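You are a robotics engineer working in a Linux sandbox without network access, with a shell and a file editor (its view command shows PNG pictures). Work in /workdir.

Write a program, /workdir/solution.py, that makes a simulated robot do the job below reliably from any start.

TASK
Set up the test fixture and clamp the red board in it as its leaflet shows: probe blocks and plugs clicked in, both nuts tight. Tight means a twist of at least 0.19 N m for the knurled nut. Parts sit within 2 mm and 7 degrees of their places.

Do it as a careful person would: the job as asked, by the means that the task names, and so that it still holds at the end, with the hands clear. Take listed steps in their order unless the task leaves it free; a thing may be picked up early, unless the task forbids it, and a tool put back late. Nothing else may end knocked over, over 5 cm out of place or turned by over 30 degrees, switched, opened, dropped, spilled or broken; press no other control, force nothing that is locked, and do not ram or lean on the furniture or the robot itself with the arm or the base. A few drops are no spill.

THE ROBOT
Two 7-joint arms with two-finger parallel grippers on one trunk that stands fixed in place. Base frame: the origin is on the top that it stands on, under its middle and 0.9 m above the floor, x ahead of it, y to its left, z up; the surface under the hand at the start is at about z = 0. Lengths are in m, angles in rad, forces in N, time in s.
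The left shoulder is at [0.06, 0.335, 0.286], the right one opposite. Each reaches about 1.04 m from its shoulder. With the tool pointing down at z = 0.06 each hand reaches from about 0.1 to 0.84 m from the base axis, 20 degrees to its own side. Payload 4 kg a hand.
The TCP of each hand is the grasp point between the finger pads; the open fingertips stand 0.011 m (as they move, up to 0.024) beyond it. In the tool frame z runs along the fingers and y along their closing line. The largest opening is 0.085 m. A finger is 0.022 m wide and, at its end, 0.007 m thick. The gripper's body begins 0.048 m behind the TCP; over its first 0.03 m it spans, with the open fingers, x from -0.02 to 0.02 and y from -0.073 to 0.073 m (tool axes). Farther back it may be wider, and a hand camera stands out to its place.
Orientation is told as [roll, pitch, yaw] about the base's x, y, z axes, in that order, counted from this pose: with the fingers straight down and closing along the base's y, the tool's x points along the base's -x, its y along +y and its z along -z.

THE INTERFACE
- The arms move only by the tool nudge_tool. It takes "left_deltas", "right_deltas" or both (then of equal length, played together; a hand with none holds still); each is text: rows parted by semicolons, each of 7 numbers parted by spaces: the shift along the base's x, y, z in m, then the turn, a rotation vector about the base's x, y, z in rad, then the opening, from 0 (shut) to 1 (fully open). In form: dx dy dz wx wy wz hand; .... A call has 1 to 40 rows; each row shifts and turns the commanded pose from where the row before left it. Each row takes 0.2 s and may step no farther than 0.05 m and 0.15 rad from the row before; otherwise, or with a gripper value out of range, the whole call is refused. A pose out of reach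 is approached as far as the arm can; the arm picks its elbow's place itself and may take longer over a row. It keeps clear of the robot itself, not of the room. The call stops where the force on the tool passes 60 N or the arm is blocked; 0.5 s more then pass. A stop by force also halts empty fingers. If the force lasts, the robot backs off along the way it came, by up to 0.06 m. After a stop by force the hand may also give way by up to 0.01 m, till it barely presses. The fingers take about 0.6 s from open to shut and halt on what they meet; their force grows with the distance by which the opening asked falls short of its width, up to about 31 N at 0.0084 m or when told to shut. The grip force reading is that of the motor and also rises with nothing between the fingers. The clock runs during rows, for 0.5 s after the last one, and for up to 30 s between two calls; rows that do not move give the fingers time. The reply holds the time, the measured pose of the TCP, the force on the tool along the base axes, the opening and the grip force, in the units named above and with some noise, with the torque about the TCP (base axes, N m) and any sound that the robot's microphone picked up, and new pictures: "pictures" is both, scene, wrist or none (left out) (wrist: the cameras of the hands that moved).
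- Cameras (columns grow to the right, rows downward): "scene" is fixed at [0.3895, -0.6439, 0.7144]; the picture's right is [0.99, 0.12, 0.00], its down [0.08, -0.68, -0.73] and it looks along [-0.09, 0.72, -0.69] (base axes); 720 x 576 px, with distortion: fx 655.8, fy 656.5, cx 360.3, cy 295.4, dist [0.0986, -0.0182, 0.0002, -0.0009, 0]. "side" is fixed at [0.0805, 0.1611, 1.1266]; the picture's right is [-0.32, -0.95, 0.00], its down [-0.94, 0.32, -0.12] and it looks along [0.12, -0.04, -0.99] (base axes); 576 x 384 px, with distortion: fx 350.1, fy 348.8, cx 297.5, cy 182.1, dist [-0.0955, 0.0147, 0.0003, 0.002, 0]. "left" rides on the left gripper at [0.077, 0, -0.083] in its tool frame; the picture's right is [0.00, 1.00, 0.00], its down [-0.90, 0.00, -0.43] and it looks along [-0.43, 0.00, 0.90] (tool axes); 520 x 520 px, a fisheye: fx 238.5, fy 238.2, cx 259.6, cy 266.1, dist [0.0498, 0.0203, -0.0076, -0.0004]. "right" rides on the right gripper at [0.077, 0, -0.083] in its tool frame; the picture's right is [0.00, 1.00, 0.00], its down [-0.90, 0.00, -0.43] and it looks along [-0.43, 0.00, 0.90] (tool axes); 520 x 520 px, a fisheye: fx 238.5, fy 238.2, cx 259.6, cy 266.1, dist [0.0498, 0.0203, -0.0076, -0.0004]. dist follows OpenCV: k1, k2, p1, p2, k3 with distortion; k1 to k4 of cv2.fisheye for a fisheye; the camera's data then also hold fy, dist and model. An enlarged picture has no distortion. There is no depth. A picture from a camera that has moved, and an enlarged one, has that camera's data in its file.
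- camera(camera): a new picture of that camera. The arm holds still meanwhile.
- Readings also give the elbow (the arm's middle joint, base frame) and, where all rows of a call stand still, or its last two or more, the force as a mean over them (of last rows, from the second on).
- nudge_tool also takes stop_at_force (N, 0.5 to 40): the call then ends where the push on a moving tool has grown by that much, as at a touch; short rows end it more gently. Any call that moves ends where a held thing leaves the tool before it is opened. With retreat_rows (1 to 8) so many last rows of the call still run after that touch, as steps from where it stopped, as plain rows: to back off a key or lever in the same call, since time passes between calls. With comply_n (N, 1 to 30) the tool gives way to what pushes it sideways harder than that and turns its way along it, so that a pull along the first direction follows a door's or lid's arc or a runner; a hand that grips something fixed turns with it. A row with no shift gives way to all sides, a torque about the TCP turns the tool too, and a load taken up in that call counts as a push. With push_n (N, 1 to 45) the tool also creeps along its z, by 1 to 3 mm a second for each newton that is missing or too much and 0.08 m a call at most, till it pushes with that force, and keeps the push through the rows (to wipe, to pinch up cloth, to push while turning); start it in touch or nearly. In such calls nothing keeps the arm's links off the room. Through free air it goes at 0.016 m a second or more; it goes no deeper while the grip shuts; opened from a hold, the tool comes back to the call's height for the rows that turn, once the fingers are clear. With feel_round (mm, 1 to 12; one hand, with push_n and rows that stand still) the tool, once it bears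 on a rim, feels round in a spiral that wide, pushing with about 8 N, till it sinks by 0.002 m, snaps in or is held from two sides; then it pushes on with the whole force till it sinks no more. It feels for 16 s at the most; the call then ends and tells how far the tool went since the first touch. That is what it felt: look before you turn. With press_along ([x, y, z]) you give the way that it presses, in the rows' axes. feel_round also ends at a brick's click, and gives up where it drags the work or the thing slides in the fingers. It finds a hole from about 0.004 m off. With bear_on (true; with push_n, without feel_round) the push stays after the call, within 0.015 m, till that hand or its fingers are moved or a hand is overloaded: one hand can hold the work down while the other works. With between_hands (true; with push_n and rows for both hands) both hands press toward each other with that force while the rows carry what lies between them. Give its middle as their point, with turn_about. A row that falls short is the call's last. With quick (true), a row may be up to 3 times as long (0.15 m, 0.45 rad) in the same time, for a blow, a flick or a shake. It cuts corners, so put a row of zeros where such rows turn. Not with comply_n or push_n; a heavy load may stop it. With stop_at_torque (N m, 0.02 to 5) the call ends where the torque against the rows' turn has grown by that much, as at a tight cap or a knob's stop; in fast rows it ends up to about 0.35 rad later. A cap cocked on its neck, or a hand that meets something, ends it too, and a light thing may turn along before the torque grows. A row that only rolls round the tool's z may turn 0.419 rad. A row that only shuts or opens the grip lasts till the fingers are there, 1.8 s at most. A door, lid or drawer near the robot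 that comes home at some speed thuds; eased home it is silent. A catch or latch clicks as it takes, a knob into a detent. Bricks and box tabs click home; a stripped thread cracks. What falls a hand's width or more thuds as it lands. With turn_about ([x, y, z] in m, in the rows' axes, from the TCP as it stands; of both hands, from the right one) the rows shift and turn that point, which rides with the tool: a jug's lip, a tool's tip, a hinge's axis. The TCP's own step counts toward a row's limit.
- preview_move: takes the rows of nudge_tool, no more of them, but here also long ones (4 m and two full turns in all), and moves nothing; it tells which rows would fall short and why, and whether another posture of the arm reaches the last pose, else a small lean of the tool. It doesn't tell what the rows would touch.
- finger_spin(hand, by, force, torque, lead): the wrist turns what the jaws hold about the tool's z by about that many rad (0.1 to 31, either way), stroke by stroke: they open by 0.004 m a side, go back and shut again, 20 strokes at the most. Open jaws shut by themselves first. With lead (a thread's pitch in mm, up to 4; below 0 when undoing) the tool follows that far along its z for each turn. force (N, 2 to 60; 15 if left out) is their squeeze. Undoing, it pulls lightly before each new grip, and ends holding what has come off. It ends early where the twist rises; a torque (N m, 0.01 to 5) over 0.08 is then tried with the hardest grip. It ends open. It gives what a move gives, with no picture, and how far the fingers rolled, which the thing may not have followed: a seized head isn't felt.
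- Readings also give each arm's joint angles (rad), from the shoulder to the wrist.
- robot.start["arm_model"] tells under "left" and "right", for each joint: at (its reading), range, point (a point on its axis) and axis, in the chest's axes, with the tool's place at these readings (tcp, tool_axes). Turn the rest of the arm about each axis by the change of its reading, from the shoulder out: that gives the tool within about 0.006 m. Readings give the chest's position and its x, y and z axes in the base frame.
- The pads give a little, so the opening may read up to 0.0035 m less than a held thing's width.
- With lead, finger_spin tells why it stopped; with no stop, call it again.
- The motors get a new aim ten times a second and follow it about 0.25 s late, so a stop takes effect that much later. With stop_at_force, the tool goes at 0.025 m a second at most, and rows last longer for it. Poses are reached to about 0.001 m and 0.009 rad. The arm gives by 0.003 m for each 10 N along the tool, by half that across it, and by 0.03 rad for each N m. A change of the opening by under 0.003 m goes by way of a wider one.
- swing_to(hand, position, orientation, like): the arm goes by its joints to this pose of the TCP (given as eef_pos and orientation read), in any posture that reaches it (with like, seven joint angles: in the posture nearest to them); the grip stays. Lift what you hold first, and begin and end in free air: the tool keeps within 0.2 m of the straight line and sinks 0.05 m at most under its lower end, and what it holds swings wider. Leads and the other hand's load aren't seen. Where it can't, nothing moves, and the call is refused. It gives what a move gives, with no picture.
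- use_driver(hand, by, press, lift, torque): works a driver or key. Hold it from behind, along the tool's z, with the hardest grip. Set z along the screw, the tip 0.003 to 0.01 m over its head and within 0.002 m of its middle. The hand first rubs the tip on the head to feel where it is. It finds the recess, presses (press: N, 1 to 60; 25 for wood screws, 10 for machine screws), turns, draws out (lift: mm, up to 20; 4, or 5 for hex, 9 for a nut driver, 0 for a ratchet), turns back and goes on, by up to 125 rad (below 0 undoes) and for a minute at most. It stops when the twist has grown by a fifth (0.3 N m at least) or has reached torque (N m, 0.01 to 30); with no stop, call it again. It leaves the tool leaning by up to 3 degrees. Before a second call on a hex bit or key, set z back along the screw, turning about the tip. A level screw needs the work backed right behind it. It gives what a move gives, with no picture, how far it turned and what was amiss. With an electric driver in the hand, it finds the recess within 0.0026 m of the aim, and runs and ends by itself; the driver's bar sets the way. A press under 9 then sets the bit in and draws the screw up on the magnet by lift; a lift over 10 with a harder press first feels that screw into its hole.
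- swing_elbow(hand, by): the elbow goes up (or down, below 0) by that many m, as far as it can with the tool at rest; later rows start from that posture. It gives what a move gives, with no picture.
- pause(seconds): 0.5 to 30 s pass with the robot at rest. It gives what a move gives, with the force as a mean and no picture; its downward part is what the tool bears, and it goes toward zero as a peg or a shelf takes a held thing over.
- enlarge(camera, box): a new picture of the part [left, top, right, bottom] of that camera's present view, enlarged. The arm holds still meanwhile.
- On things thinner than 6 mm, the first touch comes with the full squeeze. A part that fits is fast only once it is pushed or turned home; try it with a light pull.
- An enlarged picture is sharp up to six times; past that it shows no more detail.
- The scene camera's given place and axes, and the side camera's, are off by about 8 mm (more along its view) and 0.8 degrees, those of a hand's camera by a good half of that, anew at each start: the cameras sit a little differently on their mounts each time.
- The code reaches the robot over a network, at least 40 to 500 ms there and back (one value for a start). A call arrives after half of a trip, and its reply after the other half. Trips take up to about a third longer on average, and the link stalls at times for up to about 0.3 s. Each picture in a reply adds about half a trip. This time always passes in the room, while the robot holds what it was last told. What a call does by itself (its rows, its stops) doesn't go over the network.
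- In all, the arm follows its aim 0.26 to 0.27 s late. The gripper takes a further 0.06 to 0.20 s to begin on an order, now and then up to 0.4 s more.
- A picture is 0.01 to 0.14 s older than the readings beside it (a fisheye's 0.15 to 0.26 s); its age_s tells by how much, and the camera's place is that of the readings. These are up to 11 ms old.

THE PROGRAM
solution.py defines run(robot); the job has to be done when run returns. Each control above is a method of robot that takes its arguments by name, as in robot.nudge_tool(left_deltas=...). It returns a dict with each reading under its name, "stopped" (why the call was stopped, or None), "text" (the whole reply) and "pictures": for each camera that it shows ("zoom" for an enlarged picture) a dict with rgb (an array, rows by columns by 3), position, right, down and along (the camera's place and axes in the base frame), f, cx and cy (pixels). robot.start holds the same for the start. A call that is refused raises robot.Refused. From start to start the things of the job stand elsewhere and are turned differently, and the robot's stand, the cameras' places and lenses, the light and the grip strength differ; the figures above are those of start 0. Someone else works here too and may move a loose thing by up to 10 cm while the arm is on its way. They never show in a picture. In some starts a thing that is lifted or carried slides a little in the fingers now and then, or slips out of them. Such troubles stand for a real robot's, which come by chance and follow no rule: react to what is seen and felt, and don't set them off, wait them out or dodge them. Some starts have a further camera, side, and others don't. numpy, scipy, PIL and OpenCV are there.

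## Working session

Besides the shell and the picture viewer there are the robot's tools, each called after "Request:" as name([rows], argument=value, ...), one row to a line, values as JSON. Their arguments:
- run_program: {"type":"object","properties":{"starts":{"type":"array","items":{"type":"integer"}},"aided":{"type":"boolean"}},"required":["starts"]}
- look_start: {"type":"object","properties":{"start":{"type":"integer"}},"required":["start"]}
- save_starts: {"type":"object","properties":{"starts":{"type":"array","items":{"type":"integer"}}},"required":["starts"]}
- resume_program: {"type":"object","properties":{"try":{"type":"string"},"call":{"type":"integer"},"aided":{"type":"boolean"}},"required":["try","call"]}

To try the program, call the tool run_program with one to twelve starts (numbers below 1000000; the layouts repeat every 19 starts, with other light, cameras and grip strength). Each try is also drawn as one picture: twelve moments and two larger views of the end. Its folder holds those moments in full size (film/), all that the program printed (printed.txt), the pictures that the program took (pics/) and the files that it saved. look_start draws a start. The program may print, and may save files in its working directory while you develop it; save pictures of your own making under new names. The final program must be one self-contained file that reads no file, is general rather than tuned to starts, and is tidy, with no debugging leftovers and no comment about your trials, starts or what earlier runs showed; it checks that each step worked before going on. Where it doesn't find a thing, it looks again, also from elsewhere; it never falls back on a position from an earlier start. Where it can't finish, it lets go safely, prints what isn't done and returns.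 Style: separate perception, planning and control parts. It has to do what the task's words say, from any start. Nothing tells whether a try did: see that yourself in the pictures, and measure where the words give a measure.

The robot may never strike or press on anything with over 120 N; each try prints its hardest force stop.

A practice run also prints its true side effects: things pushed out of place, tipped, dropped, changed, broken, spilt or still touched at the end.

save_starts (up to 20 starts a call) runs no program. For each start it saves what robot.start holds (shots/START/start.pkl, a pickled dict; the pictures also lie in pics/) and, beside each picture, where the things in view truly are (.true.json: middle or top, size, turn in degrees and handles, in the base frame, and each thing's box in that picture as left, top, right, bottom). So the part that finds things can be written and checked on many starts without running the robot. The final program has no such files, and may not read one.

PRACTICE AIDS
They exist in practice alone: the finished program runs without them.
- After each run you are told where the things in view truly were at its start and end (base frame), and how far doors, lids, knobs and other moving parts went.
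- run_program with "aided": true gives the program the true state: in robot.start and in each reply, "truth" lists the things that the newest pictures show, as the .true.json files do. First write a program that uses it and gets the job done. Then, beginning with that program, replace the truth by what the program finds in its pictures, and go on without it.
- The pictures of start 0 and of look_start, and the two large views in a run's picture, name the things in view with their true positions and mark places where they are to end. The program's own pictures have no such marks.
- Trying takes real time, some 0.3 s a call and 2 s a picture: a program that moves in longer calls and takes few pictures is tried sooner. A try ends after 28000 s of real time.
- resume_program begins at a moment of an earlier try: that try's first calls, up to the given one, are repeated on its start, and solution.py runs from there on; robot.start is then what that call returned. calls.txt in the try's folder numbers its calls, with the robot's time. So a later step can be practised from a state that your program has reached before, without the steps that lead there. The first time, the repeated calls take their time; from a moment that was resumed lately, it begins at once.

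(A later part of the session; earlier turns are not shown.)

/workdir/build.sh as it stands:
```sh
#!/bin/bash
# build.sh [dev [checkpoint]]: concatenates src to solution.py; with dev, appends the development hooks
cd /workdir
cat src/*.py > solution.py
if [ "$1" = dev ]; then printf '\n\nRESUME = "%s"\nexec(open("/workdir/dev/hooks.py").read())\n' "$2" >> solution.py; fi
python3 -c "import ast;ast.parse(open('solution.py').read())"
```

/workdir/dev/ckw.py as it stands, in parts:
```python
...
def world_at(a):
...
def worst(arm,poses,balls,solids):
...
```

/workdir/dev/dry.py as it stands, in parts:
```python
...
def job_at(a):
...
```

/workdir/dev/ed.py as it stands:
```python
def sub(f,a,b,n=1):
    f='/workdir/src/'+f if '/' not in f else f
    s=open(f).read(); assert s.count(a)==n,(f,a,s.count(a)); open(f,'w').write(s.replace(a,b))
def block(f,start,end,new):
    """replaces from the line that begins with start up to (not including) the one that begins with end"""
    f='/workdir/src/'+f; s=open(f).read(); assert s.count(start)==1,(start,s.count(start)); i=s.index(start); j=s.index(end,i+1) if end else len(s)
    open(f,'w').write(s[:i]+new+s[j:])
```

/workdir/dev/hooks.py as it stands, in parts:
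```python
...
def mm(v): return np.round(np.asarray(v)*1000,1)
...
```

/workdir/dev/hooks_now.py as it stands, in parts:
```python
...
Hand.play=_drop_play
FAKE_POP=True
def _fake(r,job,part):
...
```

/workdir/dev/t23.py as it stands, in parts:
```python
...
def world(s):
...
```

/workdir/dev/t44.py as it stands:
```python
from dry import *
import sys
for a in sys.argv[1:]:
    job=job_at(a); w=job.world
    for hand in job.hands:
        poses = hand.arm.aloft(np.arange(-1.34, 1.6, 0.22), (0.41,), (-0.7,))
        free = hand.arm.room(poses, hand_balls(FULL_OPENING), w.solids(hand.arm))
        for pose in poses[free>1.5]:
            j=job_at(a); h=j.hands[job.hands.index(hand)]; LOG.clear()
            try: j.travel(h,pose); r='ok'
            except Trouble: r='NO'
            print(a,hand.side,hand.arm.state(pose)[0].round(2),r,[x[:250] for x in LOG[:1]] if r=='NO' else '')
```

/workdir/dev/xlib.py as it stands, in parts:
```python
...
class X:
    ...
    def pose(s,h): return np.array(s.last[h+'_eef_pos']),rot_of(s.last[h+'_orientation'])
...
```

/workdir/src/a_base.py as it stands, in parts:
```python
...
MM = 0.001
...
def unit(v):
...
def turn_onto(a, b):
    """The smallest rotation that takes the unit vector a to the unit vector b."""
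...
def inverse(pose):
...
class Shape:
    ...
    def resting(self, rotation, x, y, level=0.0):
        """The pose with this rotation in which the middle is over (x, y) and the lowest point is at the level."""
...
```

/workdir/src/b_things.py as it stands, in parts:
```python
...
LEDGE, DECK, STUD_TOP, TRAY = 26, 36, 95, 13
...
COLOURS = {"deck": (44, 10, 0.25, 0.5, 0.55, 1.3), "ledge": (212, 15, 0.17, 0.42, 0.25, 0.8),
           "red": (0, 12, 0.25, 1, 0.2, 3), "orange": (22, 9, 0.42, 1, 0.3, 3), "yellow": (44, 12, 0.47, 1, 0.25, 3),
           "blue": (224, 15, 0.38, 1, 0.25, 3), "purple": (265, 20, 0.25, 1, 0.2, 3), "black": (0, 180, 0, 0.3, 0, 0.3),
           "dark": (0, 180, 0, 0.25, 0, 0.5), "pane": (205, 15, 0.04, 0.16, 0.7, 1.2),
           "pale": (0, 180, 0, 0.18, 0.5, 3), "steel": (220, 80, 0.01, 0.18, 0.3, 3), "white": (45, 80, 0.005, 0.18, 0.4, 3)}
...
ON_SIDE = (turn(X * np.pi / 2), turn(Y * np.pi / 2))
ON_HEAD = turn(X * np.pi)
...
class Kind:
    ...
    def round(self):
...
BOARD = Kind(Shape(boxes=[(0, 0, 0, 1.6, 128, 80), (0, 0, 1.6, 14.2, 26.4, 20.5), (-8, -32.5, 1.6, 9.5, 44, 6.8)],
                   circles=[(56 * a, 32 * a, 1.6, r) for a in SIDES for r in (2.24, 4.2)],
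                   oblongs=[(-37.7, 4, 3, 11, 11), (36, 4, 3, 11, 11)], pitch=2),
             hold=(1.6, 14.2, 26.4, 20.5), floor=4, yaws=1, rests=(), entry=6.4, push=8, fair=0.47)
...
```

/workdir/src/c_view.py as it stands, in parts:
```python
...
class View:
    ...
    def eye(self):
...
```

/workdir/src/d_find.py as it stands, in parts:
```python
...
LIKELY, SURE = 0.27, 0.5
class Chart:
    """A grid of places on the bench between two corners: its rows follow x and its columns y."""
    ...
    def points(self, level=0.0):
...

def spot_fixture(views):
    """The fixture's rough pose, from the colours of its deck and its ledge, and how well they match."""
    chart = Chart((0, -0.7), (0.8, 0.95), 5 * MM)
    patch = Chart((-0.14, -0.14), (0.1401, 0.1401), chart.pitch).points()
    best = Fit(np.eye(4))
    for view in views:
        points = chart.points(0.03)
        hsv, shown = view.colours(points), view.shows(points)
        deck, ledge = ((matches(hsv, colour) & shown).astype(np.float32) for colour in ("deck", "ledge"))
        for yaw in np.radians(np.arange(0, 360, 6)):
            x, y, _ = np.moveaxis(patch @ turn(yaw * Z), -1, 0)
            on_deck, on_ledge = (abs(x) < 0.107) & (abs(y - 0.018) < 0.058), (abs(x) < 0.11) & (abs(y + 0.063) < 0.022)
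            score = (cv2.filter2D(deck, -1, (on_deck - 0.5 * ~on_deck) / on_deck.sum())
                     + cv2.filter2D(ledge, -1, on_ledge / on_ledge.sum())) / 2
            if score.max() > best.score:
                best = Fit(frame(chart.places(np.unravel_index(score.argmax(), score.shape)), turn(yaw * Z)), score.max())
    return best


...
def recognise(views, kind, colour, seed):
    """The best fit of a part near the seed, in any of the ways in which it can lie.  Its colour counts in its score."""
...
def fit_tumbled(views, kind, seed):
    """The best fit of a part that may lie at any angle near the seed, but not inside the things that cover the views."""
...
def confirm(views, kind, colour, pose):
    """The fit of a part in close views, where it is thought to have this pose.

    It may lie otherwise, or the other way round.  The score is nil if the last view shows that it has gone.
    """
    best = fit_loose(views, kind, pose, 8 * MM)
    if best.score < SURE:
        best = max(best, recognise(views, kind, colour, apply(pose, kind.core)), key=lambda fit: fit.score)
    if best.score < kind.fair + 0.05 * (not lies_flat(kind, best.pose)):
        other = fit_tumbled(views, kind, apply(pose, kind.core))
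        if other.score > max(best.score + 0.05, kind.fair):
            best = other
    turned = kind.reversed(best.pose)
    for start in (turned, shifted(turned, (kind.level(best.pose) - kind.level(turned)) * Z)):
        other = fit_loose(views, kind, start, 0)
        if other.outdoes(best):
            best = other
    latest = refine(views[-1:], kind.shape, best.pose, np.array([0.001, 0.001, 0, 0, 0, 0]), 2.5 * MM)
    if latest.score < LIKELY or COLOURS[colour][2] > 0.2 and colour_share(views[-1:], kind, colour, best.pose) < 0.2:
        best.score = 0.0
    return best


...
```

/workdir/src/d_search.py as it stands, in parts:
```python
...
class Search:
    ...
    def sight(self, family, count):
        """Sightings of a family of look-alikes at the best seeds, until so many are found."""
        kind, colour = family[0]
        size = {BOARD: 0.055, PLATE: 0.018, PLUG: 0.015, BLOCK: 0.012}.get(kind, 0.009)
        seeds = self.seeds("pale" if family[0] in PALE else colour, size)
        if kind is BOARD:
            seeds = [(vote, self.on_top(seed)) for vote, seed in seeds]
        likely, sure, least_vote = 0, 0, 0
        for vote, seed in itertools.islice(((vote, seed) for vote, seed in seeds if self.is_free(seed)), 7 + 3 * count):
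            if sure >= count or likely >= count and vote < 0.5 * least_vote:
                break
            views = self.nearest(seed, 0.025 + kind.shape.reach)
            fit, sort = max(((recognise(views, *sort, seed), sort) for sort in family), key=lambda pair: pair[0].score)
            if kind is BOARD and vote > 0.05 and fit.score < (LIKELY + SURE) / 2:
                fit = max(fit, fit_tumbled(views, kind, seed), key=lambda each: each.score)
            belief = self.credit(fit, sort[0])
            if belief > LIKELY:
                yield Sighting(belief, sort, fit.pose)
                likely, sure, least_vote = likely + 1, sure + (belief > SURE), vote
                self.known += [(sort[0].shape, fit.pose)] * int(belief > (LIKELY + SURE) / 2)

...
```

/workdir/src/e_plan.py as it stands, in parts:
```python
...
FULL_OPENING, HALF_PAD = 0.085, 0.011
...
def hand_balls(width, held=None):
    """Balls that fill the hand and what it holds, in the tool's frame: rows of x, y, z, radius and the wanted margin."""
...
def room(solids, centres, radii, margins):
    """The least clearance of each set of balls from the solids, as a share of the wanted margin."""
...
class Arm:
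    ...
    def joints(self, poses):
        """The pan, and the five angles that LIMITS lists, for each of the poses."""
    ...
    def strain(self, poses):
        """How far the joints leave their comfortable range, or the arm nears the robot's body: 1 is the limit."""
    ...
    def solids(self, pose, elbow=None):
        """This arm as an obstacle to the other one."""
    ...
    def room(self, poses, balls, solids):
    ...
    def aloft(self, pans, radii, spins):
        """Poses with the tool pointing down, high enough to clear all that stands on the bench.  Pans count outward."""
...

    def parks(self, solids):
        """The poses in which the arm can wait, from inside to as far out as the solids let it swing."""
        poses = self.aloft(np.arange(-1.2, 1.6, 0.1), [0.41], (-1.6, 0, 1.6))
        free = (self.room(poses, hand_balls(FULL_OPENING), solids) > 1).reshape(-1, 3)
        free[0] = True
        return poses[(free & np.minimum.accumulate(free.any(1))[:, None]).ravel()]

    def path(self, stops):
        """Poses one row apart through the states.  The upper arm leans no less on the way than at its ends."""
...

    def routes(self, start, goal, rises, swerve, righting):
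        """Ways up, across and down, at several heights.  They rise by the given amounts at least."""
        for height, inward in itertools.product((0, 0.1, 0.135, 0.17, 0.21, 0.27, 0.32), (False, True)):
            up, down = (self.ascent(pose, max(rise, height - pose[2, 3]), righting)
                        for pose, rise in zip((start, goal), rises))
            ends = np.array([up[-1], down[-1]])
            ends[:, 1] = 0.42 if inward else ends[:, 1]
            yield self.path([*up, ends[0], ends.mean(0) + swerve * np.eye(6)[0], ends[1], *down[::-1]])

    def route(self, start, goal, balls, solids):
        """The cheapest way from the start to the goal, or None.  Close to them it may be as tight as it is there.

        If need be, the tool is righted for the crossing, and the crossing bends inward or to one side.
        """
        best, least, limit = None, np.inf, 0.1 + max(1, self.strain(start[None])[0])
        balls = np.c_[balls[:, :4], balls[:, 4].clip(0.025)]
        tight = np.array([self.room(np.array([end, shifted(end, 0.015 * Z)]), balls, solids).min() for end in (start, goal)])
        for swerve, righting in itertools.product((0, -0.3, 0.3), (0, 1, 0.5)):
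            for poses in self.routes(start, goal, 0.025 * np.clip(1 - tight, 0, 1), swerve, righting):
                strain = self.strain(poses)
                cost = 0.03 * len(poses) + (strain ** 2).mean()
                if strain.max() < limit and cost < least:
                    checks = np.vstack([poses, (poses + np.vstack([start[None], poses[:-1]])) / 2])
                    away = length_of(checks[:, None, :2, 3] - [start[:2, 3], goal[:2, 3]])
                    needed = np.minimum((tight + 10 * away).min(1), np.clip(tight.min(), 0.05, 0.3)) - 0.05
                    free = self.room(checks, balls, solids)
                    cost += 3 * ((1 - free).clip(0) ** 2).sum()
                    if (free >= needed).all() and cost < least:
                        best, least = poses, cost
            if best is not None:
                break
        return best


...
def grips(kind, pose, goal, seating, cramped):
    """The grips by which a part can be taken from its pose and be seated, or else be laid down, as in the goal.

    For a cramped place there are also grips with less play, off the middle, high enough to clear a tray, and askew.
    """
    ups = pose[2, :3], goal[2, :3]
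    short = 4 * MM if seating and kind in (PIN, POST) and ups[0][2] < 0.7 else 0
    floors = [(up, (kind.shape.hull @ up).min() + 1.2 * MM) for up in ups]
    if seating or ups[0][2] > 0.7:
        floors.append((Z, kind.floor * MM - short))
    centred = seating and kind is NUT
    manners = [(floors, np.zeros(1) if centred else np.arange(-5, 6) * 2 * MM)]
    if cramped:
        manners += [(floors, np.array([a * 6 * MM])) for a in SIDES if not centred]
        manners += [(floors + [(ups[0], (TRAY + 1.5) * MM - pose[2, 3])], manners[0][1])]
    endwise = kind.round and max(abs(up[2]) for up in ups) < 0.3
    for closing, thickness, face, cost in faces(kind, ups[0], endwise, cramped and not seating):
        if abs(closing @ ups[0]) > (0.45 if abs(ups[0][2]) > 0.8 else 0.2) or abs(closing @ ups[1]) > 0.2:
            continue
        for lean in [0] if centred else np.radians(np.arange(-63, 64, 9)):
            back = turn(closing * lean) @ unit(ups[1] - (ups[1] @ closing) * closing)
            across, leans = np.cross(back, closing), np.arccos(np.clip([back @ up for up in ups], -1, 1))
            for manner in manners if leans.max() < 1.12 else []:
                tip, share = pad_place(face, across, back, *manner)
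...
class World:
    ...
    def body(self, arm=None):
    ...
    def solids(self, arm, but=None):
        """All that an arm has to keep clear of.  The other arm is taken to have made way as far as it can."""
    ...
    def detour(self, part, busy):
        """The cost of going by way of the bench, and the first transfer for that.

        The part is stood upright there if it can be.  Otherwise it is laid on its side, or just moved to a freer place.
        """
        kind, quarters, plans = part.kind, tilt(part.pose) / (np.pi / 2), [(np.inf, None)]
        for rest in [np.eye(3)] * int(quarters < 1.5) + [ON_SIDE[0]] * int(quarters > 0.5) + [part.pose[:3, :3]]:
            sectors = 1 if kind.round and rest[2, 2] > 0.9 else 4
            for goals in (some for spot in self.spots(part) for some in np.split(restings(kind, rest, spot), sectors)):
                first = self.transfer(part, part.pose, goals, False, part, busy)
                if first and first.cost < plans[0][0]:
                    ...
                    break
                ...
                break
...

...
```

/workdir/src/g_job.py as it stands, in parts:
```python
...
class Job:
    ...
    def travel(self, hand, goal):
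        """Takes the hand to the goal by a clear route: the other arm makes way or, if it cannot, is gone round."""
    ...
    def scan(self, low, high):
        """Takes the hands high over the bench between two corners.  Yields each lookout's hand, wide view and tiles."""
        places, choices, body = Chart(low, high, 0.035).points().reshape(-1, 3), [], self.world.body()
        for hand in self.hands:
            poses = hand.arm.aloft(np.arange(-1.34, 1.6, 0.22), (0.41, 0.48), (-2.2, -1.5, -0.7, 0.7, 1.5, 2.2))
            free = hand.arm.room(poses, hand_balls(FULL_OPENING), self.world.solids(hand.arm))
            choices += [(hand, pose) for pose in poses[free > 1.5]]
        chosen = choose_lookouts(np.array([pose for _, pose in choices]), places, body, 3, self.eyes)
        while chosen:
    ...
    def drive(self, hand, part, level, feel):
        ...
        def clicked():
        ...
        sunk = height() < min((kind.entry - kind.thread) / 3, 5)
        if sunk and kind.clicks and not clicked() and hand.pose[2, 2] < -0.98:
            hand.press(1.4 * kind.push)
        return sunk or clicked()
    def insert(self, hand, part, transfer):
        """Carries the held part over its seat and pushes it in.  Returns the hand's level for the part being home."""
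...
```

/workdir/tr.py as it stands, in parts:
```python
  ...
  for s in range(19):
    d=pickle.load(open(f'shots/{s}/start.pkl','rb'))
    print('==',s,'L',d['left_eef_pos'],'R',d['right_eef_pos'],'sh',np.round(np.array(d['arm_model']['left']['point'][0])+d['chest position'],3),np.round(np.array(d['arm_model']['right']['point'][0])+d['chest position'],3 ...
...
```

```bash
cd /workdir/dev && cat > /tmp/e3.py <<'EOF'
import sys; sys.path.insert(0,'/workdir/dev')
from ed import *
sub('e_plan.py','def routes(self, start, goal, rises, swerve, righting):','def routes(self, start, goal, rises, swerve, righting, spin=None):')
sub('e_plan.py','''            ends[:, 1] = 0.42 if inward else ends[:, 1]
''','''            ends[:, 1] = 0.42 if inward else ends[:, 1]
            ends[:, 5] = ends[:, 5] if spin is None else spin
''')
sub('e_plan.py','''        If need be, the tool is righted for the crossing, and the crossing bends inward or to one side.
''','''        If need be, the tool is righted or spun for the crossing, and the crossing bends inward or to one side.
''')
sub('e_plan.py','''        for swerve, righting in itertools.product((0, -0.3, 0.3), (0, 1, 0.5)):
            for poses in self.routes(start, goal, 0.025 * np.clip(1 - tight, 0, 1), swerve, righting):
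''','''        for manner in [*itertools.product((0, -0.3, 0.3), (0, 1, 0.5)), *itertools.product([0], [1], (0, -1.4, 1.4))]:
            for poses in self.routes(start, goal, 0.025 * np.clip(1 - tight, 0, 1), *manner):
''')
EOF
python3 /tmp/e3.py && cd .. && ./build.sh && cd dev && OMP_NUM_THREADS=1 python3 t44.py 026_132:389 026_132:396 | cut -c1-120; python3 show.py '026_start6' 'no clear' | awk '{print $1}' | uniq -c | head -20 | tr '\n' ' '; ls ../runs/026_start6/ck*.pkl | tr '\n' ' ' | sed 's#../runs/026_start6/##g'
```

```text
026_132:389 left -1.12 ok 
026_132:389 left -0.46 NO ["\n     #[235 -41 299]->[427 148 300] [1.68 1.68] ['HAND_BULK -0.10@5/17 s0.0@0', 'HAND_BULK 
026_132:389 left -0.24 NO ["\n     #[235 -41 299]->[458 232 300] [1.68 1.68] ['HAND_BULK -0.06@4/19 s0.0@0', 'HAND_BULK 
026_132:389 left -0.02 NO ["\n     #[235 -41 299]->[470 321 300] [1.68 1.68] ['HAND_BULK -0.01@4/20 s0.0@0', 'HAND_BULK 
026_132:389 left 0.2 NO ["\n     #[235 -41 299]->[462 411 300] [1.68 1.68] ['HAND_BULK 0.00@3/22 s0.0@0', 'HAND_BULK 0.0
026_132:389 left 0.42 NO ["\n     #[235 -41 299]->[434 497 300] [1.68 1.68] ['HAND_BULK 0.01@3/24 s0.0@0', 'HAND_BULK 0.
026_132:389 left 0.64 NO ["\n     #[235 -41 299]->[389 574 300] [1.68 1.68] ['HAND_BULK 0.03@3/26 s0.0@0', 'HAND_BULK 0.
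026_132:389 left 0.86 NO ["\n     #[235 -41 299]->[327 640 300] [1.68 1.68] ['HAND_BULK 0.08@3/27 s0.0@0', 'HAND_BULK 0.
026_132:389 left 1.08 NO ["\n     #[235 -41 299]->[253 691 300] [1.68 1.68] ['HAND_BULK 0.11@3/29 s0.0@0', 'HAND_BULK 0.
026_132:389 left 1.3 NO ["\n     #[235 -41 299]->[169 725 300] [1.68 1.68] ['HAND_BULK 0.14@2/31 s0.0@0', 'HAND_BULK 0.1
026_132:389 left 1.52 NO ["\n     #[235 -41 299]->[ 81 739 300] [1.68 1.68] ['HAND_BULK 0.11@2/32 s0.0@0', 'HAND_BULK 0.
026_132:389 right 1.12 NO ["\n     #[235 -41 299]->[462 248 300] [1.68 1.68] ['HAND_BULK 0.14@3/12 s0.0@0', 'HAND_BULK 0
026_132:389 right 0.9 NO ["\n     #[235 -41 299]->[462 248 300] [1.68 1.68] ['HAND_BULK 0.14@3/12 s0.0@0', 'HAND_BULK 0.
026_132:389 right -1.52 NO ["\n     #[ 421 -134  300]->[  81 -739  300] [0.7  1.68] ['BEYOND -4.37@16/22 s0.0@0', 'BEYON
026_132:396 left -1.12 ok 
026_132:396 left -0.46 NO ["\n     #[209 -53 299]->[427 148 300] [1.68 1.68] ['HAND_BULK -0.13@6/13 s0.0@0', 'HAND_BULK 
026_132:396 left -0.24 NO ["\n     #[209 -53 299]->[458 232 300] [1.68 1.68] ['HAND_BULK -0.08@3/15 s0.0@0', 'HAND_BULK 
026_132:396 left -0.02 NO ["\n     #[209 -53 299]->[470 321 300] [1.68 1.68] ['HAND_BULK -0.06@3/16 s0.0@0', 'HAND_BULK 
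026_132:396 left 0.2 NO ["\n     #[209 -53 299]->[462 411 300] [1.68 1.68] ['HAND_BULK -0.04@2/18 s0.0@0', 'HAND_BULK -0
026_132:396 left 0.42 NO ["\n     #[209 -53 299]->[434 497 300] [1.68 1.68] ['HAND_BULK -0.07@2/20 s0.0@0', 'HAND_BULK -
026_132:396 left 0.64 NO ["\n     #[209 -53 299]->[389 574 300] [1.68 1.68] ['HAND_BULK -0.09@2/22 s0.0@0', 'HAND_BULK -
026_132:396 left 0.86 NO ["\n     #[209 -53 299]->[327 640 300] [1.68 1.68] ['HAND_BULK -0.12@2/23 s0.0@0', 'HAND_BULK -
026_132:396 left 1.08 NO ["\n     #[209 -53 299]->[253 691 300] [1.68 1.68] ['HAND_BULK -0.13@2/25 s0.0@0', 'HAND_BULK -
026_132:396 left 1.3 NO ["\n     #[209 -53 299]->[169 725 300] [1.68 1.68] ['HAND_BULK -0.13@2/27 s0.0@0', 'HAND_BULK -0
026_132:396 left 1.52 NO ["\n     #[209 -53 299]->[ 81 739 300] [1.68 1.68] ['HAND_BULK -0.13@2/28 s0.0@0', 'HAND_BULK -
026_132:396 right 1.12 NO ["\n     #[209 -53 299]->[462 248 300] [1.68 1.68] ['HAND_BULK -0.11@2/11 s0.0@0', 'HAND_BULK 
026_132:396 right 0.9 NO ["\n     #[209 -53 299]->[462 248 300] [1.68 1.68] ['HAND_BULK -0.11@2/11 s0.0@0', 'HAND_BULK -
026_132:396 right -1.52 NO ["\n     #[ 421 -134  300]->[  81 -739  300] [0.7  1.68] ['BEYOND -4.37@16/22 s0.0@0', 'BEYON
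      1 ==       1 [362       2 [459       1 [536       1 [739       1 [806       2 [852       1 [907 ck135.pkl ck150.pkl ck167.pkl ck178.pkl ck209.pkl ck257.pkl ck263.pkl ck280.pkl ck326.pkl ck377.pkl ck397.pkl ck431.pkl ck473.pkl ck492.pkl ck524.pkl ck574.pkl ck590.pkl ck625.pkl ck667.pkl ck687.pkl ck717.pkl ck751.pkl ck765.pkl ck788.pkl ck812.pkl ck828.pkl ck846.pkl ck866.pkl ck88.pkl ck887.pkl ck901.pkl ck98.pkl 
```

```bash
cd /workdir; ls shots | tr '\n' ' '; ls shots/18 shots/18/pics 2>/dev/null
```

```text
0 1 10 11 12 13 14 15 16 17 18 2 3 4 5 6 7 8 9 shots/18:
pics
start.pkl

shots/18/pics:
000_left.json
000_left.png
000_left.true.json
000_right.json
000_right.png
000_right.true.json
000_scene.json
000_scene.png
000_scene.true.json
000_side.json
000_side.png
000_side.true.json
```

Request:
look_start(start=18)

```text
t: 0.0
left_eef_pos: [0.0646, 0.8015, 0.2649]
left_orientation: [0.0, 0.0, 0.0]
left_contact_force: [0.6, -0.3, -0.1]
left_torque: [-0.01, 0.02, 0.02]
left_grip_width: 0.0851
left_gripper_force: 0.1
left_joint angles: [-1.379, 0.424, 0.279, 1.466, -0.119, 1.269, -1.471]
left_elbow: [0.0882, 0.5038, 0.6669]
right_eef_pos: [0.3761, 0.009, 0.3457]
right_orientation: [0.0, 0.0, 0.0]
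right_contact_force: [0.4, 0.3, 0.5]
right_torque: [0.01, 0.0, 0.01]
right_grip_width: 0.0854
right_gripper_force: 0.0
right_joint angles: [0.824, 0.365, 0.009, 1.283, -0.003, 1.496, 2.327]
right_elbow: [0.1663, -0.2235, 0.6776]
chest position: [0.0001, -0.0, 0.2859]
chest axes: [[1.0, 0.0, 0.0], [0.0, 1.0, 0.0], [0.0, 0.0, 1.0]]
pictures: runs/027_start18/pics/000_scene.png, runs/027_start18/pics/000_right.png, runs/027_start18/pics/000_left.png, runs/027_start18/pics/000_side.png
```

View /workdir/shots/18/pics/000_side.png

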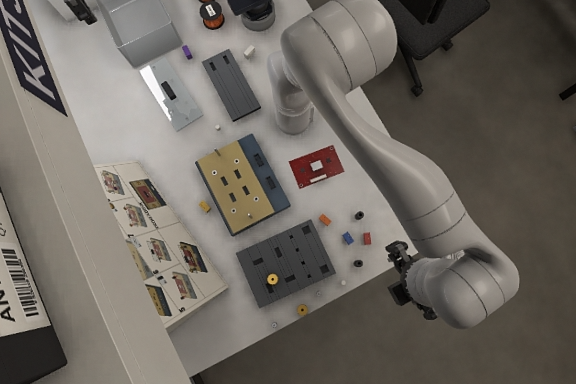

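```bash
cd /workdir/dev && cp ../bak/src_026/e_plan.py ../src/e_plan.py && cat > /tmp/e4.py <<'EOF'
import sys; sys.path.insert(0,'/workdir/dev')
from ed import *
sub('e_plan.py','''    def parks(self, solids):
''','''    def lookouts(self, solids):
        """The poses aloft that have ample room, within the widest range through which the arm can swing freely."""
        poses = self.aloft(np.arange(-1.34, 1.6, 0.22), (0.41, 0.48), (-2.2, -1.5, -0.7, 0.7, 1.5, 2.2))
        free = (self.room(poses, hand_balls(FULL_OPENING), solids) > 1.5).reshape(-1, 12)
        ranges = np.cumsum(~free.any(1))
        return poses[(free & (ranges == np.bincount(ranges).argmax())[:, None]).ravel()]

    def parks(self, solids):
''')
sub('g_job.py','''        places, choices, body = Chart(low, high, 0.035).points().reshape(-1, 3), [], self.world.body()
        for hand in self.hands:
            poses = hand.arm.aloft(np.arange(-1.34, 1.6, 0.22), (0.41, 0.48), (-2.2, -1.5, -0.7, 0.7, 1.5, 2.2))
            free = hand.arm.room(poses, hand_balls(FULL_OPENING), self.world.solids(hand.arm))
            choices += [(hand, pose) for pose in poses[free > 1.5]]
''','''        places, body = Chart(low, high, 0.035).points().reshape(-1, 3), self.world.body()
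        choices = [(hand, pose) for hand in self.hands for pose in hand.arm.lookouts(self.world.solids(hand.arm))]
''')
sub('d_search.py','''            fit, sort = max(((recognise(views, *sort, seed), sort) for sort in family), key=lambda pair: pair[0].score)
            if kind is BOARD and vote > 0.05 and fit.score < (LIKELY + SURE) / 2:
                fit = max(fit, fit_tumbled(views, kind, seed), key=lambda each: each.score)
''','''            fits = [(recognise(views, *sort, seed), sort) for sort in family]
            if is_vivid(colour) and vote > 0.05 and all(fit.score < (LIKELY + SURE) / 2 for fit, _ in fits):
                fits += [(fit_tumbled(views, sort[0], seed), sort) for sort in family]
            fit, sort = max(fits, key=lambda pair: pair[0].score)
''')
sub('d_find.py','''def spot_fixture(views):''','''def is_vivid(colour):
    return COLOURS[colour][2] > 0.2


def spot_fixture(views):''')
sub('d_find.py','COLOURS[colour][2] > 0.2 and colour_share','is_vivid(colour) and colour_share')
EOF
python3 /tmp/e4.py && cd .. && ./build.sh && cd dev && cat > t45.py <<'EOF'
"""lookouts kept per layout, and whether a chain of scans can be travelled"""
from dry import *
import sys,os
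seen=set()
for f in sorted(glob.glob('/workdir/runs/0*_start*/ck*.pkl'),reverse=True):
    run=f.split('/')[3]; n=int(run.split('start')[1])
    if n%19 in seen or not os.path.exists(os.path.dirname(f)+'/start.pkl'): continue
    a=run.replace('start','')+':'+re.findall(r'ck(\d+)',f)[0]
    try: job=job_at(a)
    except KeyError: continue
    seen.add(n%19); w=job.world; row=[]; rng=np.random.default_rng(0); ch=[]
    for hand in job.hands:
        P=hand.arm.lookouts(w.solids(hand.arm)); pans=hand.arm.joints(P)[0]*hand.arm.outward
        old=hand.arm.aloft(np.arange(-1.34, 1.6, 0.22), (0.41, 0.48), (-2.2, -1.5, -0.7, 0.7, 1.5, 2.2))
        row.append(f"{len(P)}/{(hand.arm.room(old,hand_balls(FULL_OPENING),w.solids(hand.arm))>1.5).sum()} {pans.min():.1f}..{pans.max():.1f}"); ch+=[(hand,p) for p in P]
    r=''
    for k in rng.integers(len(ch),size=25):
        ch[k][0].opening=FULL_OPENING
        try: job.travel(*ch[k]); r+='.'
        except Trouble: r+='X'
    print(n%19,round(w.fixture[1,3],2),row,r)
EOF
OMP_NUM_THREADS=1 python3 t45.py; OMP_NUM_THREADS=1 python3 dry.py 026_6:257 | cut -c1-200
```

```text
6 0.13 ['71/71 -1.1..1.5', '40/45 -1.1..0.2'] .X...........X..X........
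18 0.43 ['65/69 -0.7..1.5', '12/17 -1.1..-0.9'] .........................
3 0.22 ['78/78 -1.1..1.5', '34/39 -1.1..-0.0'] .........................
0 0.13 ['61/67 -1.1..1.1', '41/46 -1.1..0.2'] .........................
13 0.23 ['78/78 -1.1..1.5', '33/38 -1.1..-0.0'] .........................
12 0.13 ['71/71 -1.1..1.5', '40/45 -1.1..0.2'] .X...........X..X........
11 0.08 ['58/63 -1.1..0.9', '42/47 -1.1..0.2'] .........................
9 0.13 ['71/71 -1.1..1.5', '40/45 -1.1..0.2'] .X...........X..X........
4 0.13 ['71/71 -1.1..1.5', '40/45 -1.1..0.2'] .X...........X..X........
5 0.23 ['78/78 -1.1..1.5', '33/38 -1.1..-0.0'] .........................
16 0.19 ['78/78 -1.1..1.5', '36/41 -1.1..-0.0'] .........................
10 0.45 ['60/60 -0.5..1.5', '12/17 -1.1..-0.9'] .........................
2 0.13 ['71/71 -1.1..1.5', '40/45 -1.1..0.2'] .X...........X..X........
8 0.13 ['73/73 -1.1..1.5', '40/45 -1.1..0.2'] .X...........X..X........
1 0.2 ['78/78 -1.1..1.5', '36/41 -1.1..-0.0'] .........................
15 0.13 ['73/73 -1.1..1.5', '40/45 -1.1..0.2'] .X...........X..X........
14 0.23 ['78/78 -1.1..1.5', '34/39 -1.1..-0.0'] .........................
026_6:257
  orange probe block
  none
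  none
  there is no way to grip it
  False
  28s
```

```bash
cd /workdir/dev && sed -e "s/except Trouble: r+='X'/except Trouble: r+='X'; print(ch[k][0].arm.state(ch[k][0].pose),ch[k][0].arm.state(ch[k][1]),LOG[-2][:150])/; s/print(n%19,round(w.fixture\[1,3\],2),row,r)/break/" t45.py > t45b.py && OMP_NUM_THREADS=1 python3 t45b.py
```

```text
[ 0.41  0.41  0.32 -0.    0.   -0.01] [1.52 0.41 0.32 0.   0.   2.2 ] 
     #[437 493 299]->[ 80 739 300] [1.68 1.68] ['BEYOND -0.48@19/26 s0.0@0', 'BEYOND -0.48@19/26 s0.0@0', 'BEYOND -0.48@19/26 s0.0@0']
[ 0.86  0.41  0.32  0.    0.   -1.5 ] [ 1.52  0.41  0.32  0.    0.   -0.7 ] 
     #[327 640 300]->[ 80 739 300] [1.68 1.63] ['BEYOND -0.68@9/12 s0.0@0', 'BEYOND -0.68@9/12 s0.0@0', 'BEYOND -0.68@9/12 s0.0@0']
[ 0.86  0.41  0.32  0.    0.   -1.5 ] [1.52 0.41 0.32 0.   0.   2.2 ] 
     #[327 640 300]->[ 80 739 300] [1.68 1.68] ['BEYOND -1.00@14/34 s0.0@0', 'BEYOND -1.00@14/34 s0.0@0', 'BEYOND -1.00@14/34 s0.0@0']
```

```bash
cd /workdir/dev && python3 - <<'EOF'
from ed import *
sub('e_plan.py','ranges = np.cumsum(~free.any(1))','ranges = np.cumsum(free.sum(1) < 3)')
EOF
cd .. && ./build.sh && cd dev && OMP_NUM_THREADS=1 python3 t45.py | cut -c1-100 | sort -k2 -n | awk '{k=$2 $3 $5} k!=p {print; p=k}'; cat > t46.py <<'EOF'
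from dry import *
import sys,collections
w,ck=world_at(sys.argv[1]); part=next(p for p in w.parts if not p.seated); kind=part.kind
print(part.name,part.vague,mm((inverse(w.fixture)@part.pose)[:3,3]),(inverse(w.fixture)@part.pose)[:3,:3].round(2))
for name,rest in (('side',ON_SIDE[0]),('same',part.pose[:3,:3]),('head',ON_HEAD)):
    goal=kind.shape.resting(rest,0.3,0)
    G=list(grips(kind,part.pose,goal,False,True)); print(name,len(G))
    for arm in w.arms:
        rows=[]
        for g in G:
            p=(part.pose@g.tool)[None]; rows.append((round(float(arm.room(p,hand_balls(g.opening),w.solids(arm,part))[0]),2),round(float(arm.strain(p)[0]),2),float(mm(g.width)),round(g.cost,1),worst(arm,p,hand_balls(g.opening),w.solids(arm,part))))
        print(sorted(rows,reverse=True)[:3])
EOF
OMP_NUM_THREADS=1 python3 t46.py 026_6:257
```

```text
11 0.08 ['58/63 -1.1..0.9', '42/47 -1.1..0.2'] .........................
0 0.13 ['60/67 -1.1..0.9', '41/46 -1.1..0.2'] .........................
12 0.13 ['64/71 -1.1..1.1', '40/45 -1.1..0.2'] .........................
15 0.13 ['65/73 -1.1..1.1', '40/45 -1.1..0.2'] .........................
2 0.13 ['64/71 -1.1..1.1', '40/45 -1.1..0.2'] .........................
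8 0.13 ['65/73 -1.1..1.1', '40/45 -1.1..0.2'] .........................
9 0.13 ['64/71 -1.1..1.1', '40/45 -1.1..0.2'] .........................
16 0.19 ['78/78 -1.1..1.5', '36/41 -1.1..-0.0'] .........................
1 0.2 ['78/78 -1.1..1.5', '36/41 -1.1..-0.0'] .........................
3 0.22 ['78/78 -1.1..1.5', '34/39 -1.1..-0.0'] .........................
13 0.23 ['78/78 -1.1..1.5', '33/38 -1.1..-0.0'] .........................
14 0.23 ['78/78 -1.1..1.5', '34/39 -1.1..-0.0'] .........................
5 0.23 ['78/78 -1.1..1.5', '33/38 -1.1..-0.0'] .........................
18 0.43 ['65/69 -0.7..1.5', '12/17 -1.1..-0.9'] .........................
10 0.45 ['60/60 -0.5..1.5', '12/17 -1.1..-0.9'] .........................
orange probe block True [  4.1 -46.5  45.9] [[-0.98 -0.17  0.12]
 [-0.21  0.82 -0.54]
 [-0.01 -0.55 -0.83]]
side 0
[]
[]
same 2712
[(0.11, 1.84, 33.4, np.float64(2.2), 'FIXTURE 0.11@0/1'), (0.11, 1.84, 33.4, np.float64(2.2), 'FIXTURE 0.11@0/1'), (0.02, 1.07, 33.4, np.float64(3.1), 'FIXTURE 0.02@0/1')]
[(0.11, 0.11, 33.4, np.float64(2.2), 'FIXTURE 0.11@0/1'), (0.11, 0.11, 33.4, np.float64(2.2), 'FIXTURE 0.11@0/1'), (0.02, 0.2, 33.4, np.float64(3.1), 'FIXTURE 0.02@0/1')]
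head 596
[(1.44, 0.17, 29.7, np.float64(2.3), 'OWN_BASE 1.44@0/1'), (1.44, 0.17, 29.7, np.float64(2.3), 'OWN_BASE 1.44@0/1'), (1.44, 0.17, 29.7, np.float64(1.9), 'OWN_BASE 1.44@0/1')]
[(1.27, 0.0, 29.7, np.float64(2.3), 'OWN_BASE 1.27@0/1'), (1.27, 0.0, 29.7, np.float64(2.3), 'OWN_BASE 1.27@0/1'), (1.27, 0.0, 29.7, np.float64(1.9), 'OWN_BASE 1.27@0/1')]
```

```bash
cd /workdir/dev && python3 - <<'EOF'
from ed import *
sub('e_plan.py','''        manners += [(floors + [(ups[0], (TRAY + 1.5) * MM - pose[2, 3])], manners[0][1])]
''','''        shallow = max((TRAY + 1.5) * MM - pose[2, 3], kind.core @ ups[0] - 2 * MM)
        manners += [(floors + [(ups[0], shallow)], manners[0][1])]
''')
sub('e_plan.py','off the middle, high enough to clear a tray, and askew.','off the middle, shallow enough to clear a rim, and askew.')
sub('e_plan.py','''        for rest in [np.eye(3)] * int(quarters < 1.5) + [ON_SIDE[0]] * int(quarters > 0.5) + [part.pose[:3, :3]]:
''','''        on_side = turn_onto(unit(part.pose[2, :3] * [kind.round, 1, 0] + 1e-6 * Y), Z)
        for rest in [np.eye(3)] * int(quarters < 1.5) + [on_side] * int(quarters > 0.5) + [part.pose[:3, :3]]:
''')
EOF
cd .. && ./build.sh && cd dev && OMP_NUM_THREADS=1 python3 dry.py 026_6:257 | cut -c1-200; cat t23.py; cat pops.py
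```

```text
026_6:257
  orange probe block
  R>1.8/30/27
  L>2.0/45/45
  L0.2/0/0
  True
  1s
"""dry runs of whole layouts; with 'drop', each part is first put down at random"""
from dry import *
import svy,sys
from multiprocessing import Pool
def world(s):
    st=pickle.load(open(f'/workdir/shots/{s}/start.pkl','rb')); w=World(arms_of(st),pickle.load(open(f'prep/{s}.pkl','rb'))[1])
    w.furnishings=[(FURN[k],p) for k,p in pickle.load(open(f'prep/clutter{s}.pkl','rb'))]; w.furnishings+=[(LEAFLET_STAND,p) for sh,p in w.furnishings if sh is LEAFLET]
    for p,q in zip(w.parts,pickle.load(open(f'prep/found{s}.pkl','rb'))): p.pose=q
    poses=[frame(st[n+'_eef_pos'],np.diag([-1.,1,-1])) for n in('left','right')]
    return w,poses
def scatter(w,p,rng):
    for _ in range(500):
        rests=[np.eye(3),*p.kind.rests]; R=turn(rng.uniform(0,6.28)*Z)@rests[rng.integers(len(rests))]
        xy=p.pose[:2,3]+rng.uniform()*(w.seat(p)[:2,3]-p.pose[:2,3])+rng.normal(0,0.05,2); pose=p.kind.shape.resting(R,*xy)
        if distance_from(w.body()+w.furnishings+w.things(p),apply(pose,np.vstack([p.kind.shape.hull,p.kind.shape.points]))).min()>0.001 and xy[0]>-0.03 and xy[1]<w.middle[1,3]+0.32: p.pose=pose; return
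def one(a):
    s,seed=a; w,poses=world(s); job=DryJob(w,poses); rng=np.random.default_rng([s,seed]); out=[]; t0=time.time(); bad=0
    for p in w.parts:
        if p.pose is None: p.pose=w.seat(p); p.seated=True; continue
        if seed and not p.kind.large: scatter(w,p,rng)
        at=f"{KNAME[p.kind]}{mm(p.pose[:2,3]).astype(int)}t{np.degrees(tilt(p.pose)):.0f}"; pose0=p.pose; L=do_part(job,p,8)
        if not p.seated or any(x[0] not in 'LR' for x in L) or (not seed and (len(L)>1 or float(L[0][1:4])>1.2)): out.append(f"  {at} {'' if p.seated else 'FAIL '}"+' '.join(x.replace('there is no ','no ').replace(' for the','')[:200] for x in L[:9]))
        p.pose=w.seat(p); p.seated=True
    print(f"{s}/{seed} rows {sum(h.rows for h in job.hands)} {time.time()-t0:.0f}s",*out,sep='\n',flush=True)
if __name__=='__main__':
    with Pool(2) as P: P.map(one,[(int(s),int(sys.argv[1])) for s in sys.argv[2:] or range(19)],1)
import glob,re,sys
for f in sorted(f for r in sys.argv[1:] for f in glob.glob(f'/workdir/runs/{r}_*/out.txt')):
    cur='';n=0;ev=[];plans=0
    for l in open(f):
        m=re.search(r'PLAN (.*) ([LR]) (seat|STAGE) \S+ lean (\d+) (\d+) w (\S+)',l)
        if m: cur=f"{m[1]} {m[2]} {m[3]} {m[5]}"; plans+=1
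        if 'heard' in l:
            n+=l.count('snap')-l.count('pop')
            if ('pop' in l or 'snap' in l) and not re.search('block|plug',cur): ev.append(f"\n      {cur}: {l.strip()[:210]}")
    if ev or (n!=6 and 'white plug' in cur): print(f.split('/')[3],n,cur,*ev)
```

```bash
cd /workdir/dev && OMP_NUM_THREADS=1 timeout 550 python3 t23.py 0 | cut -c1-200 | paste -sd' ' | fold -w 220; python3 show.py '026_start11*' 'pop' | cut -c1-200
```

```text
0/0 rows 642 7s   block[ 79 245]t0 R1.3/18/18   plug[  94 -249]t0 L1.4/18/18 1/0 rows 683 13s   block[128 373]t0 L3.1/36/36 2/0 rows 839 8s   post[118 377]t0 L1.4/45/45 3/0 rows 715 7s   nut[374 500]t5 L>0.3/18/18 R0.1/0
/0 4/0 rows 802 8s   block[186 436]t0 R1.5/27/27 5/0 rows 731 8s 6/0 rows 812 7s   pin[457 414]t90 L2.5/45/45 L0.1/0/0 7/0 rows 761 9s   nut[145 372]t0 R>1.0/27/27 R0.1/0/0   nut[121 276]t0 R>0.6/27/27 R0.1/0/0 8/0 rows 
837 14s   block[ 99 396]t0 L>3.2/45/45 L0.2/0/0   post[129 354]t0 L1.5/45/45   nut[412 329]t15 L>1.0/5/18 R0.1/0/0 9/0 rows 876 10s   post[407 233]t90 R>0.3/0/0 R3.0/45/45 R0.1/0/0 11/0 rows 650 7s 12/0 rows 747 8s   nut
[265 331]t7 L>0.4/21/18 R0.1/0/0 10/0 rows 804 18s   block[168 428]t0 L1.9/27/27   board[160 192]t0 L1.4/27/27   plug[149 305]t0 R>1.0/18/18 L0.6/9/9 13/0 rows 846 9s   nut[172 516]t0 L>0.3/18/18 L0.1/0/0   nut[208 414]t
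0 L>0.6/27/27 R0.1/0/0 14/0 rows 701 8s   nut[215 482]t0 L>0.6/27/27 R0.1/0/0 15/0 rows 747 8s   nut[263 417]t3 L>0.3/17/18 R0.1/0/0   nut[175 380]t0 R>0.3/18/18 R0.1/0/0   plug[ 69 -69]t0 R1.4/27/27 16/0 rows 762 7s   b
lock[133 446]t0 L2.0/36/36   nut[202 429]t0 L>0.6/27/27 R0.1/0/0 17/0 rows 645 6s 18/0 rows 781 10s   board[ 67 477]t0 L>1.7/27/27 L0.8/18/18   nut[304 682]t3 L1.7/3/0   plug[231  16]t0 L1.8/18/18
== 026_start114
[488 769s] l 1 [398.1 106.4 61.8] F [-0.2, 0.6, -0.2] w 0.0206 heard: pop
[512 810s] l 1 [398.1 153.4 60.7] F [0.7, 0.7, 0.6] w 0.021 heard: pop
[549 872s] l 11 [361. 156.7 69.3] F [-1.0, 0.2, -0.4] w 0.016 heard: pop
[569 905s] l 7 [399.3 154.5 65.8] F [-0.1, -3.0, 0.8] w 0.0163 heard: pop
[584 925s] l 1 [399.1 105.3 62.6] F [-0.8, -0.4, 0.2] w 0.0159 heard: pop
[588 932s] l 7 [397.7 108.1 69.5] F [-0.2, -0.4, 0.7] w 0.0159 heard: pop
[607 964s] l 15 [359.8 104.5 68.4] F [0.8, 0.7, 4.7] w 0.016 heard: pop
== 026_start117
[282 556s] r 1 [274.4 252.7 61.4] F [0.5, 0.3, -0.2] w 0.0167 heard: pop
[682 1769s] r 12 [306. 153.3 67.3] F [-2.6, -3.0, 7.2] w 0.0337 heard: pop
[702 1809s] r 14 [371.2 173.6 70.4] F [-1.4, -0.7, 9.6] w 0.0339 heard: pop
```

```bash
cd /workdir/dev && python3 show.py '026_start114' 478 516 | grep -v -E 'fixture v|confirm' | cut -c1-230; python3 show.py '026_start117' 272 300 | grep -v -E 'fixture v|confirm' | cut -c1-230
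```

```text
== 026_start114
[481 757s] seated? v057 0.88 157 [0.1 0 0] [0 -0.1 0.2] true[0.1 0.4 0] t0
[484 762s] took w 16.0 of 15.8 [0.5 0 0.6]
[487 767s] drive True heights [-0.1 0 0 -0.5] moved [0.3 -0.3 -0.4] [0 -0.2 0]
[488 769s] l 1 [398.1 106.4 61.8] F [-0.2, 0.6, -0.2] w 0.0206 heard: pop
[489 770s] TROUBLE its catch does not hold
[490 772s] PLAN yellow probe block L seat 0.21 lean 1 0 w 15.8 short 0 real 1266
[494 780s] seated? v060 0.84 154 [-0.2 -0.4 0] [0.1 -0.1 0.2] true[-0.3 -0.3 0] t0
[497 785s] l 1 [398.9 105.1 61.3] F [-2.2, 0.3, 1.5] w 0.0158 heard: snap
[497 785s] took w 15.8 of 15.8 [0.9 0 -0.4]
[498 787s] drive True heights [-0.3 -0.3] moved [0. 0 0.] [0. 0.1 0]
[501 790s] seated? v063 0.86 80 [0.1 -0.1 0] [0.1 0 -0.1] true[-0.2 -0.3 0] t0
[501 790s] SEATED yellow probe block
[501 790s] CATCHES 3 0 [1, 1, 0, 1, 0, 0]
[501 790s] PLAN red probe block L seat 0.21 lean 0 0 w 15.8 short 0 real 1288
[505 799s] seated? v065 0.82 150 [0 -0.5 0] [0.1 -0.1 0] true[0.1 -0.2 0] t0
[508 804s] took w 16.1 of 15.8 [-0.8 0 -0.3]
[511 809s] drive True heights [-0.5 -0.5 -0.5 -0.7] moved [-0.1 0 -0.2] [0.1 -0.2 0.1]
[512 810s] l 1 [398.1 153.4 60.7] F [0.7, 0.7, 0.6] w 0.021 heard: pop
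[513 812s] TROUBLE its catch does not hold
[514 814s] PLAN red probe block L seat 0.34 lean 2 0 w 15.8 short 0 real 1317
== 026_start117
[275 542s] took w 11.8 of 12.0 [-0.3 0 0.1]
[278 547s] held v036 0.69 65 [0.4 0.7 -0.4] [0 0.1 0] true[-0.4 0.3 0.1] t1
[281 554s] drive True heights [7.9 -0.3 -1.4] moved [0.6 0.1 -9.3] [0.1 0.1 0.3]
[282 556s] r 1 [274.4 252.7 61.4] F [0.5, 0.3, -0.2] w 0.0167 heard: pop
[283 558s] again back support post
[283 558s] PLAN back support post R seat 0.11 lean 0 0 w 12.0 short 0 real 873
[287 568s] seated? v038 0.8 104 [0. 0.2 0] [0 0 0.] true[0.5 -0.9 -0.3] t0
[291 576s] took w 11.8 of 12.0 [0.6 0 0.3]
[293 580s] drive True heights [0.1 0 0] moved [0.1 0.1 -0.1] [0.1 0 0]
[296 584s] seated? v041 0.74 67 [0. 0.3 0] [0 0 -0.] true[0.4 -0.6 -0.3] t0
[296 584s] SEATED back support post
[296 584s] CATCHES 3 0 [1, 0, 0, 0, 0, 0]
[296 584s] PLAN red probe block R seat 0.21 lean 0 0 w 15.8 short 0 real 905
[300 593s] seated? v043 0.73 155 [0.4 -0.1 0] [0.1 0 0.2] true[0.1 -0.2 0] t0
```

```bash
cd /workdir/dev && python3 - <<'EOF'
from ed import *
sub('g_job.py','''        if sunk and kind.clicks and not clicked() and hand.pose[2, 2] < -0.98:
''','''        if sunk and kind.clicks and not clicked() and hand.pose[2, 2] < -0.98 and part.rechecks != 1:
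''')
EOF
cd .. && ./build.sh && cat dev/t3.py | head -50; (time OMP_NUM_THREADS=1 timeout 560 python3 dev/t3.py 0 3 8 10 12 18) 2>&1 | cut -c1-250 | tail -30
```

```text
from svy import *
import sys,lib
from multiprocessing import Pool
cv2.setNumThreads(1)
def one(s):
    d=prepared(s); t=time.time(); w=world_of(s,d,False)
    job=Job.__new__(Job); job.world=w; box=[]; note=w.note; w.note=lambda r:(box.extend(r),note(r))
    job.find_parts([(None,x[1],x[2]) for x in d['shots']],*w.area)
    used=[(x.belief,*x.sort,x.pose) for x in box if any(p.pose is x.pose for p in w.parts)]; rest=[x for x in box if not any(p.pose is x.pose for p in w.parts)]
    print(judge(s,used),'| spare',[(KNAME[x.sort[0]],round(float(x.belief),2)) for x in rest][:3],round(time.time()-t),flush=True)
    pickle.dump([p.pose for p in w.parts],open(f'dev/prep/found{s}.pkl','wb'))
with Pool(2) as P: P.map(one,list(map(int,sys.argv[1:])),1)
3 low (0.51, 'pin') wplug 0.54 [159 -30] | spare [] 8
0 low (0.42, 'plug') wplug 0.39 [ 171 -141] | spare [] 16
8 low (0.38, 'nut') wplug 0.55 [214  27]; nut 0.38 [[-1.5 -4.1 -7.9] yaw0 tilt 15/21] | spare [('nut', 0.29)] 16
10 low (0.51, 'post') wplug 0.59 [234 311] | spare [] 8
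18 low (0.45, 'plate') wplug 0.52 [ 77 101] | spare [] 8
12 low (0.45, 'pin') nut 0.55 [[-0.4 -0.3 -0.2] yaw0 tilt 7/0]; wplug 0.50 [ 328 -192] | spare [] 15

real	0m40.684s
user	1m11.925s
sys	0m1.424s
```

```bash
cd /workdir && sed -i 's/^FAKE_POP=True/FAKE_POP=False/' dev/hooks_now.py && rm -rf bak/src_028 && cp -r src bak/src_028 && ./build.sh dev && df -h /workdir | tail -1
```

```text
/dev/vda        252G  3.3G   78G   4% /
```

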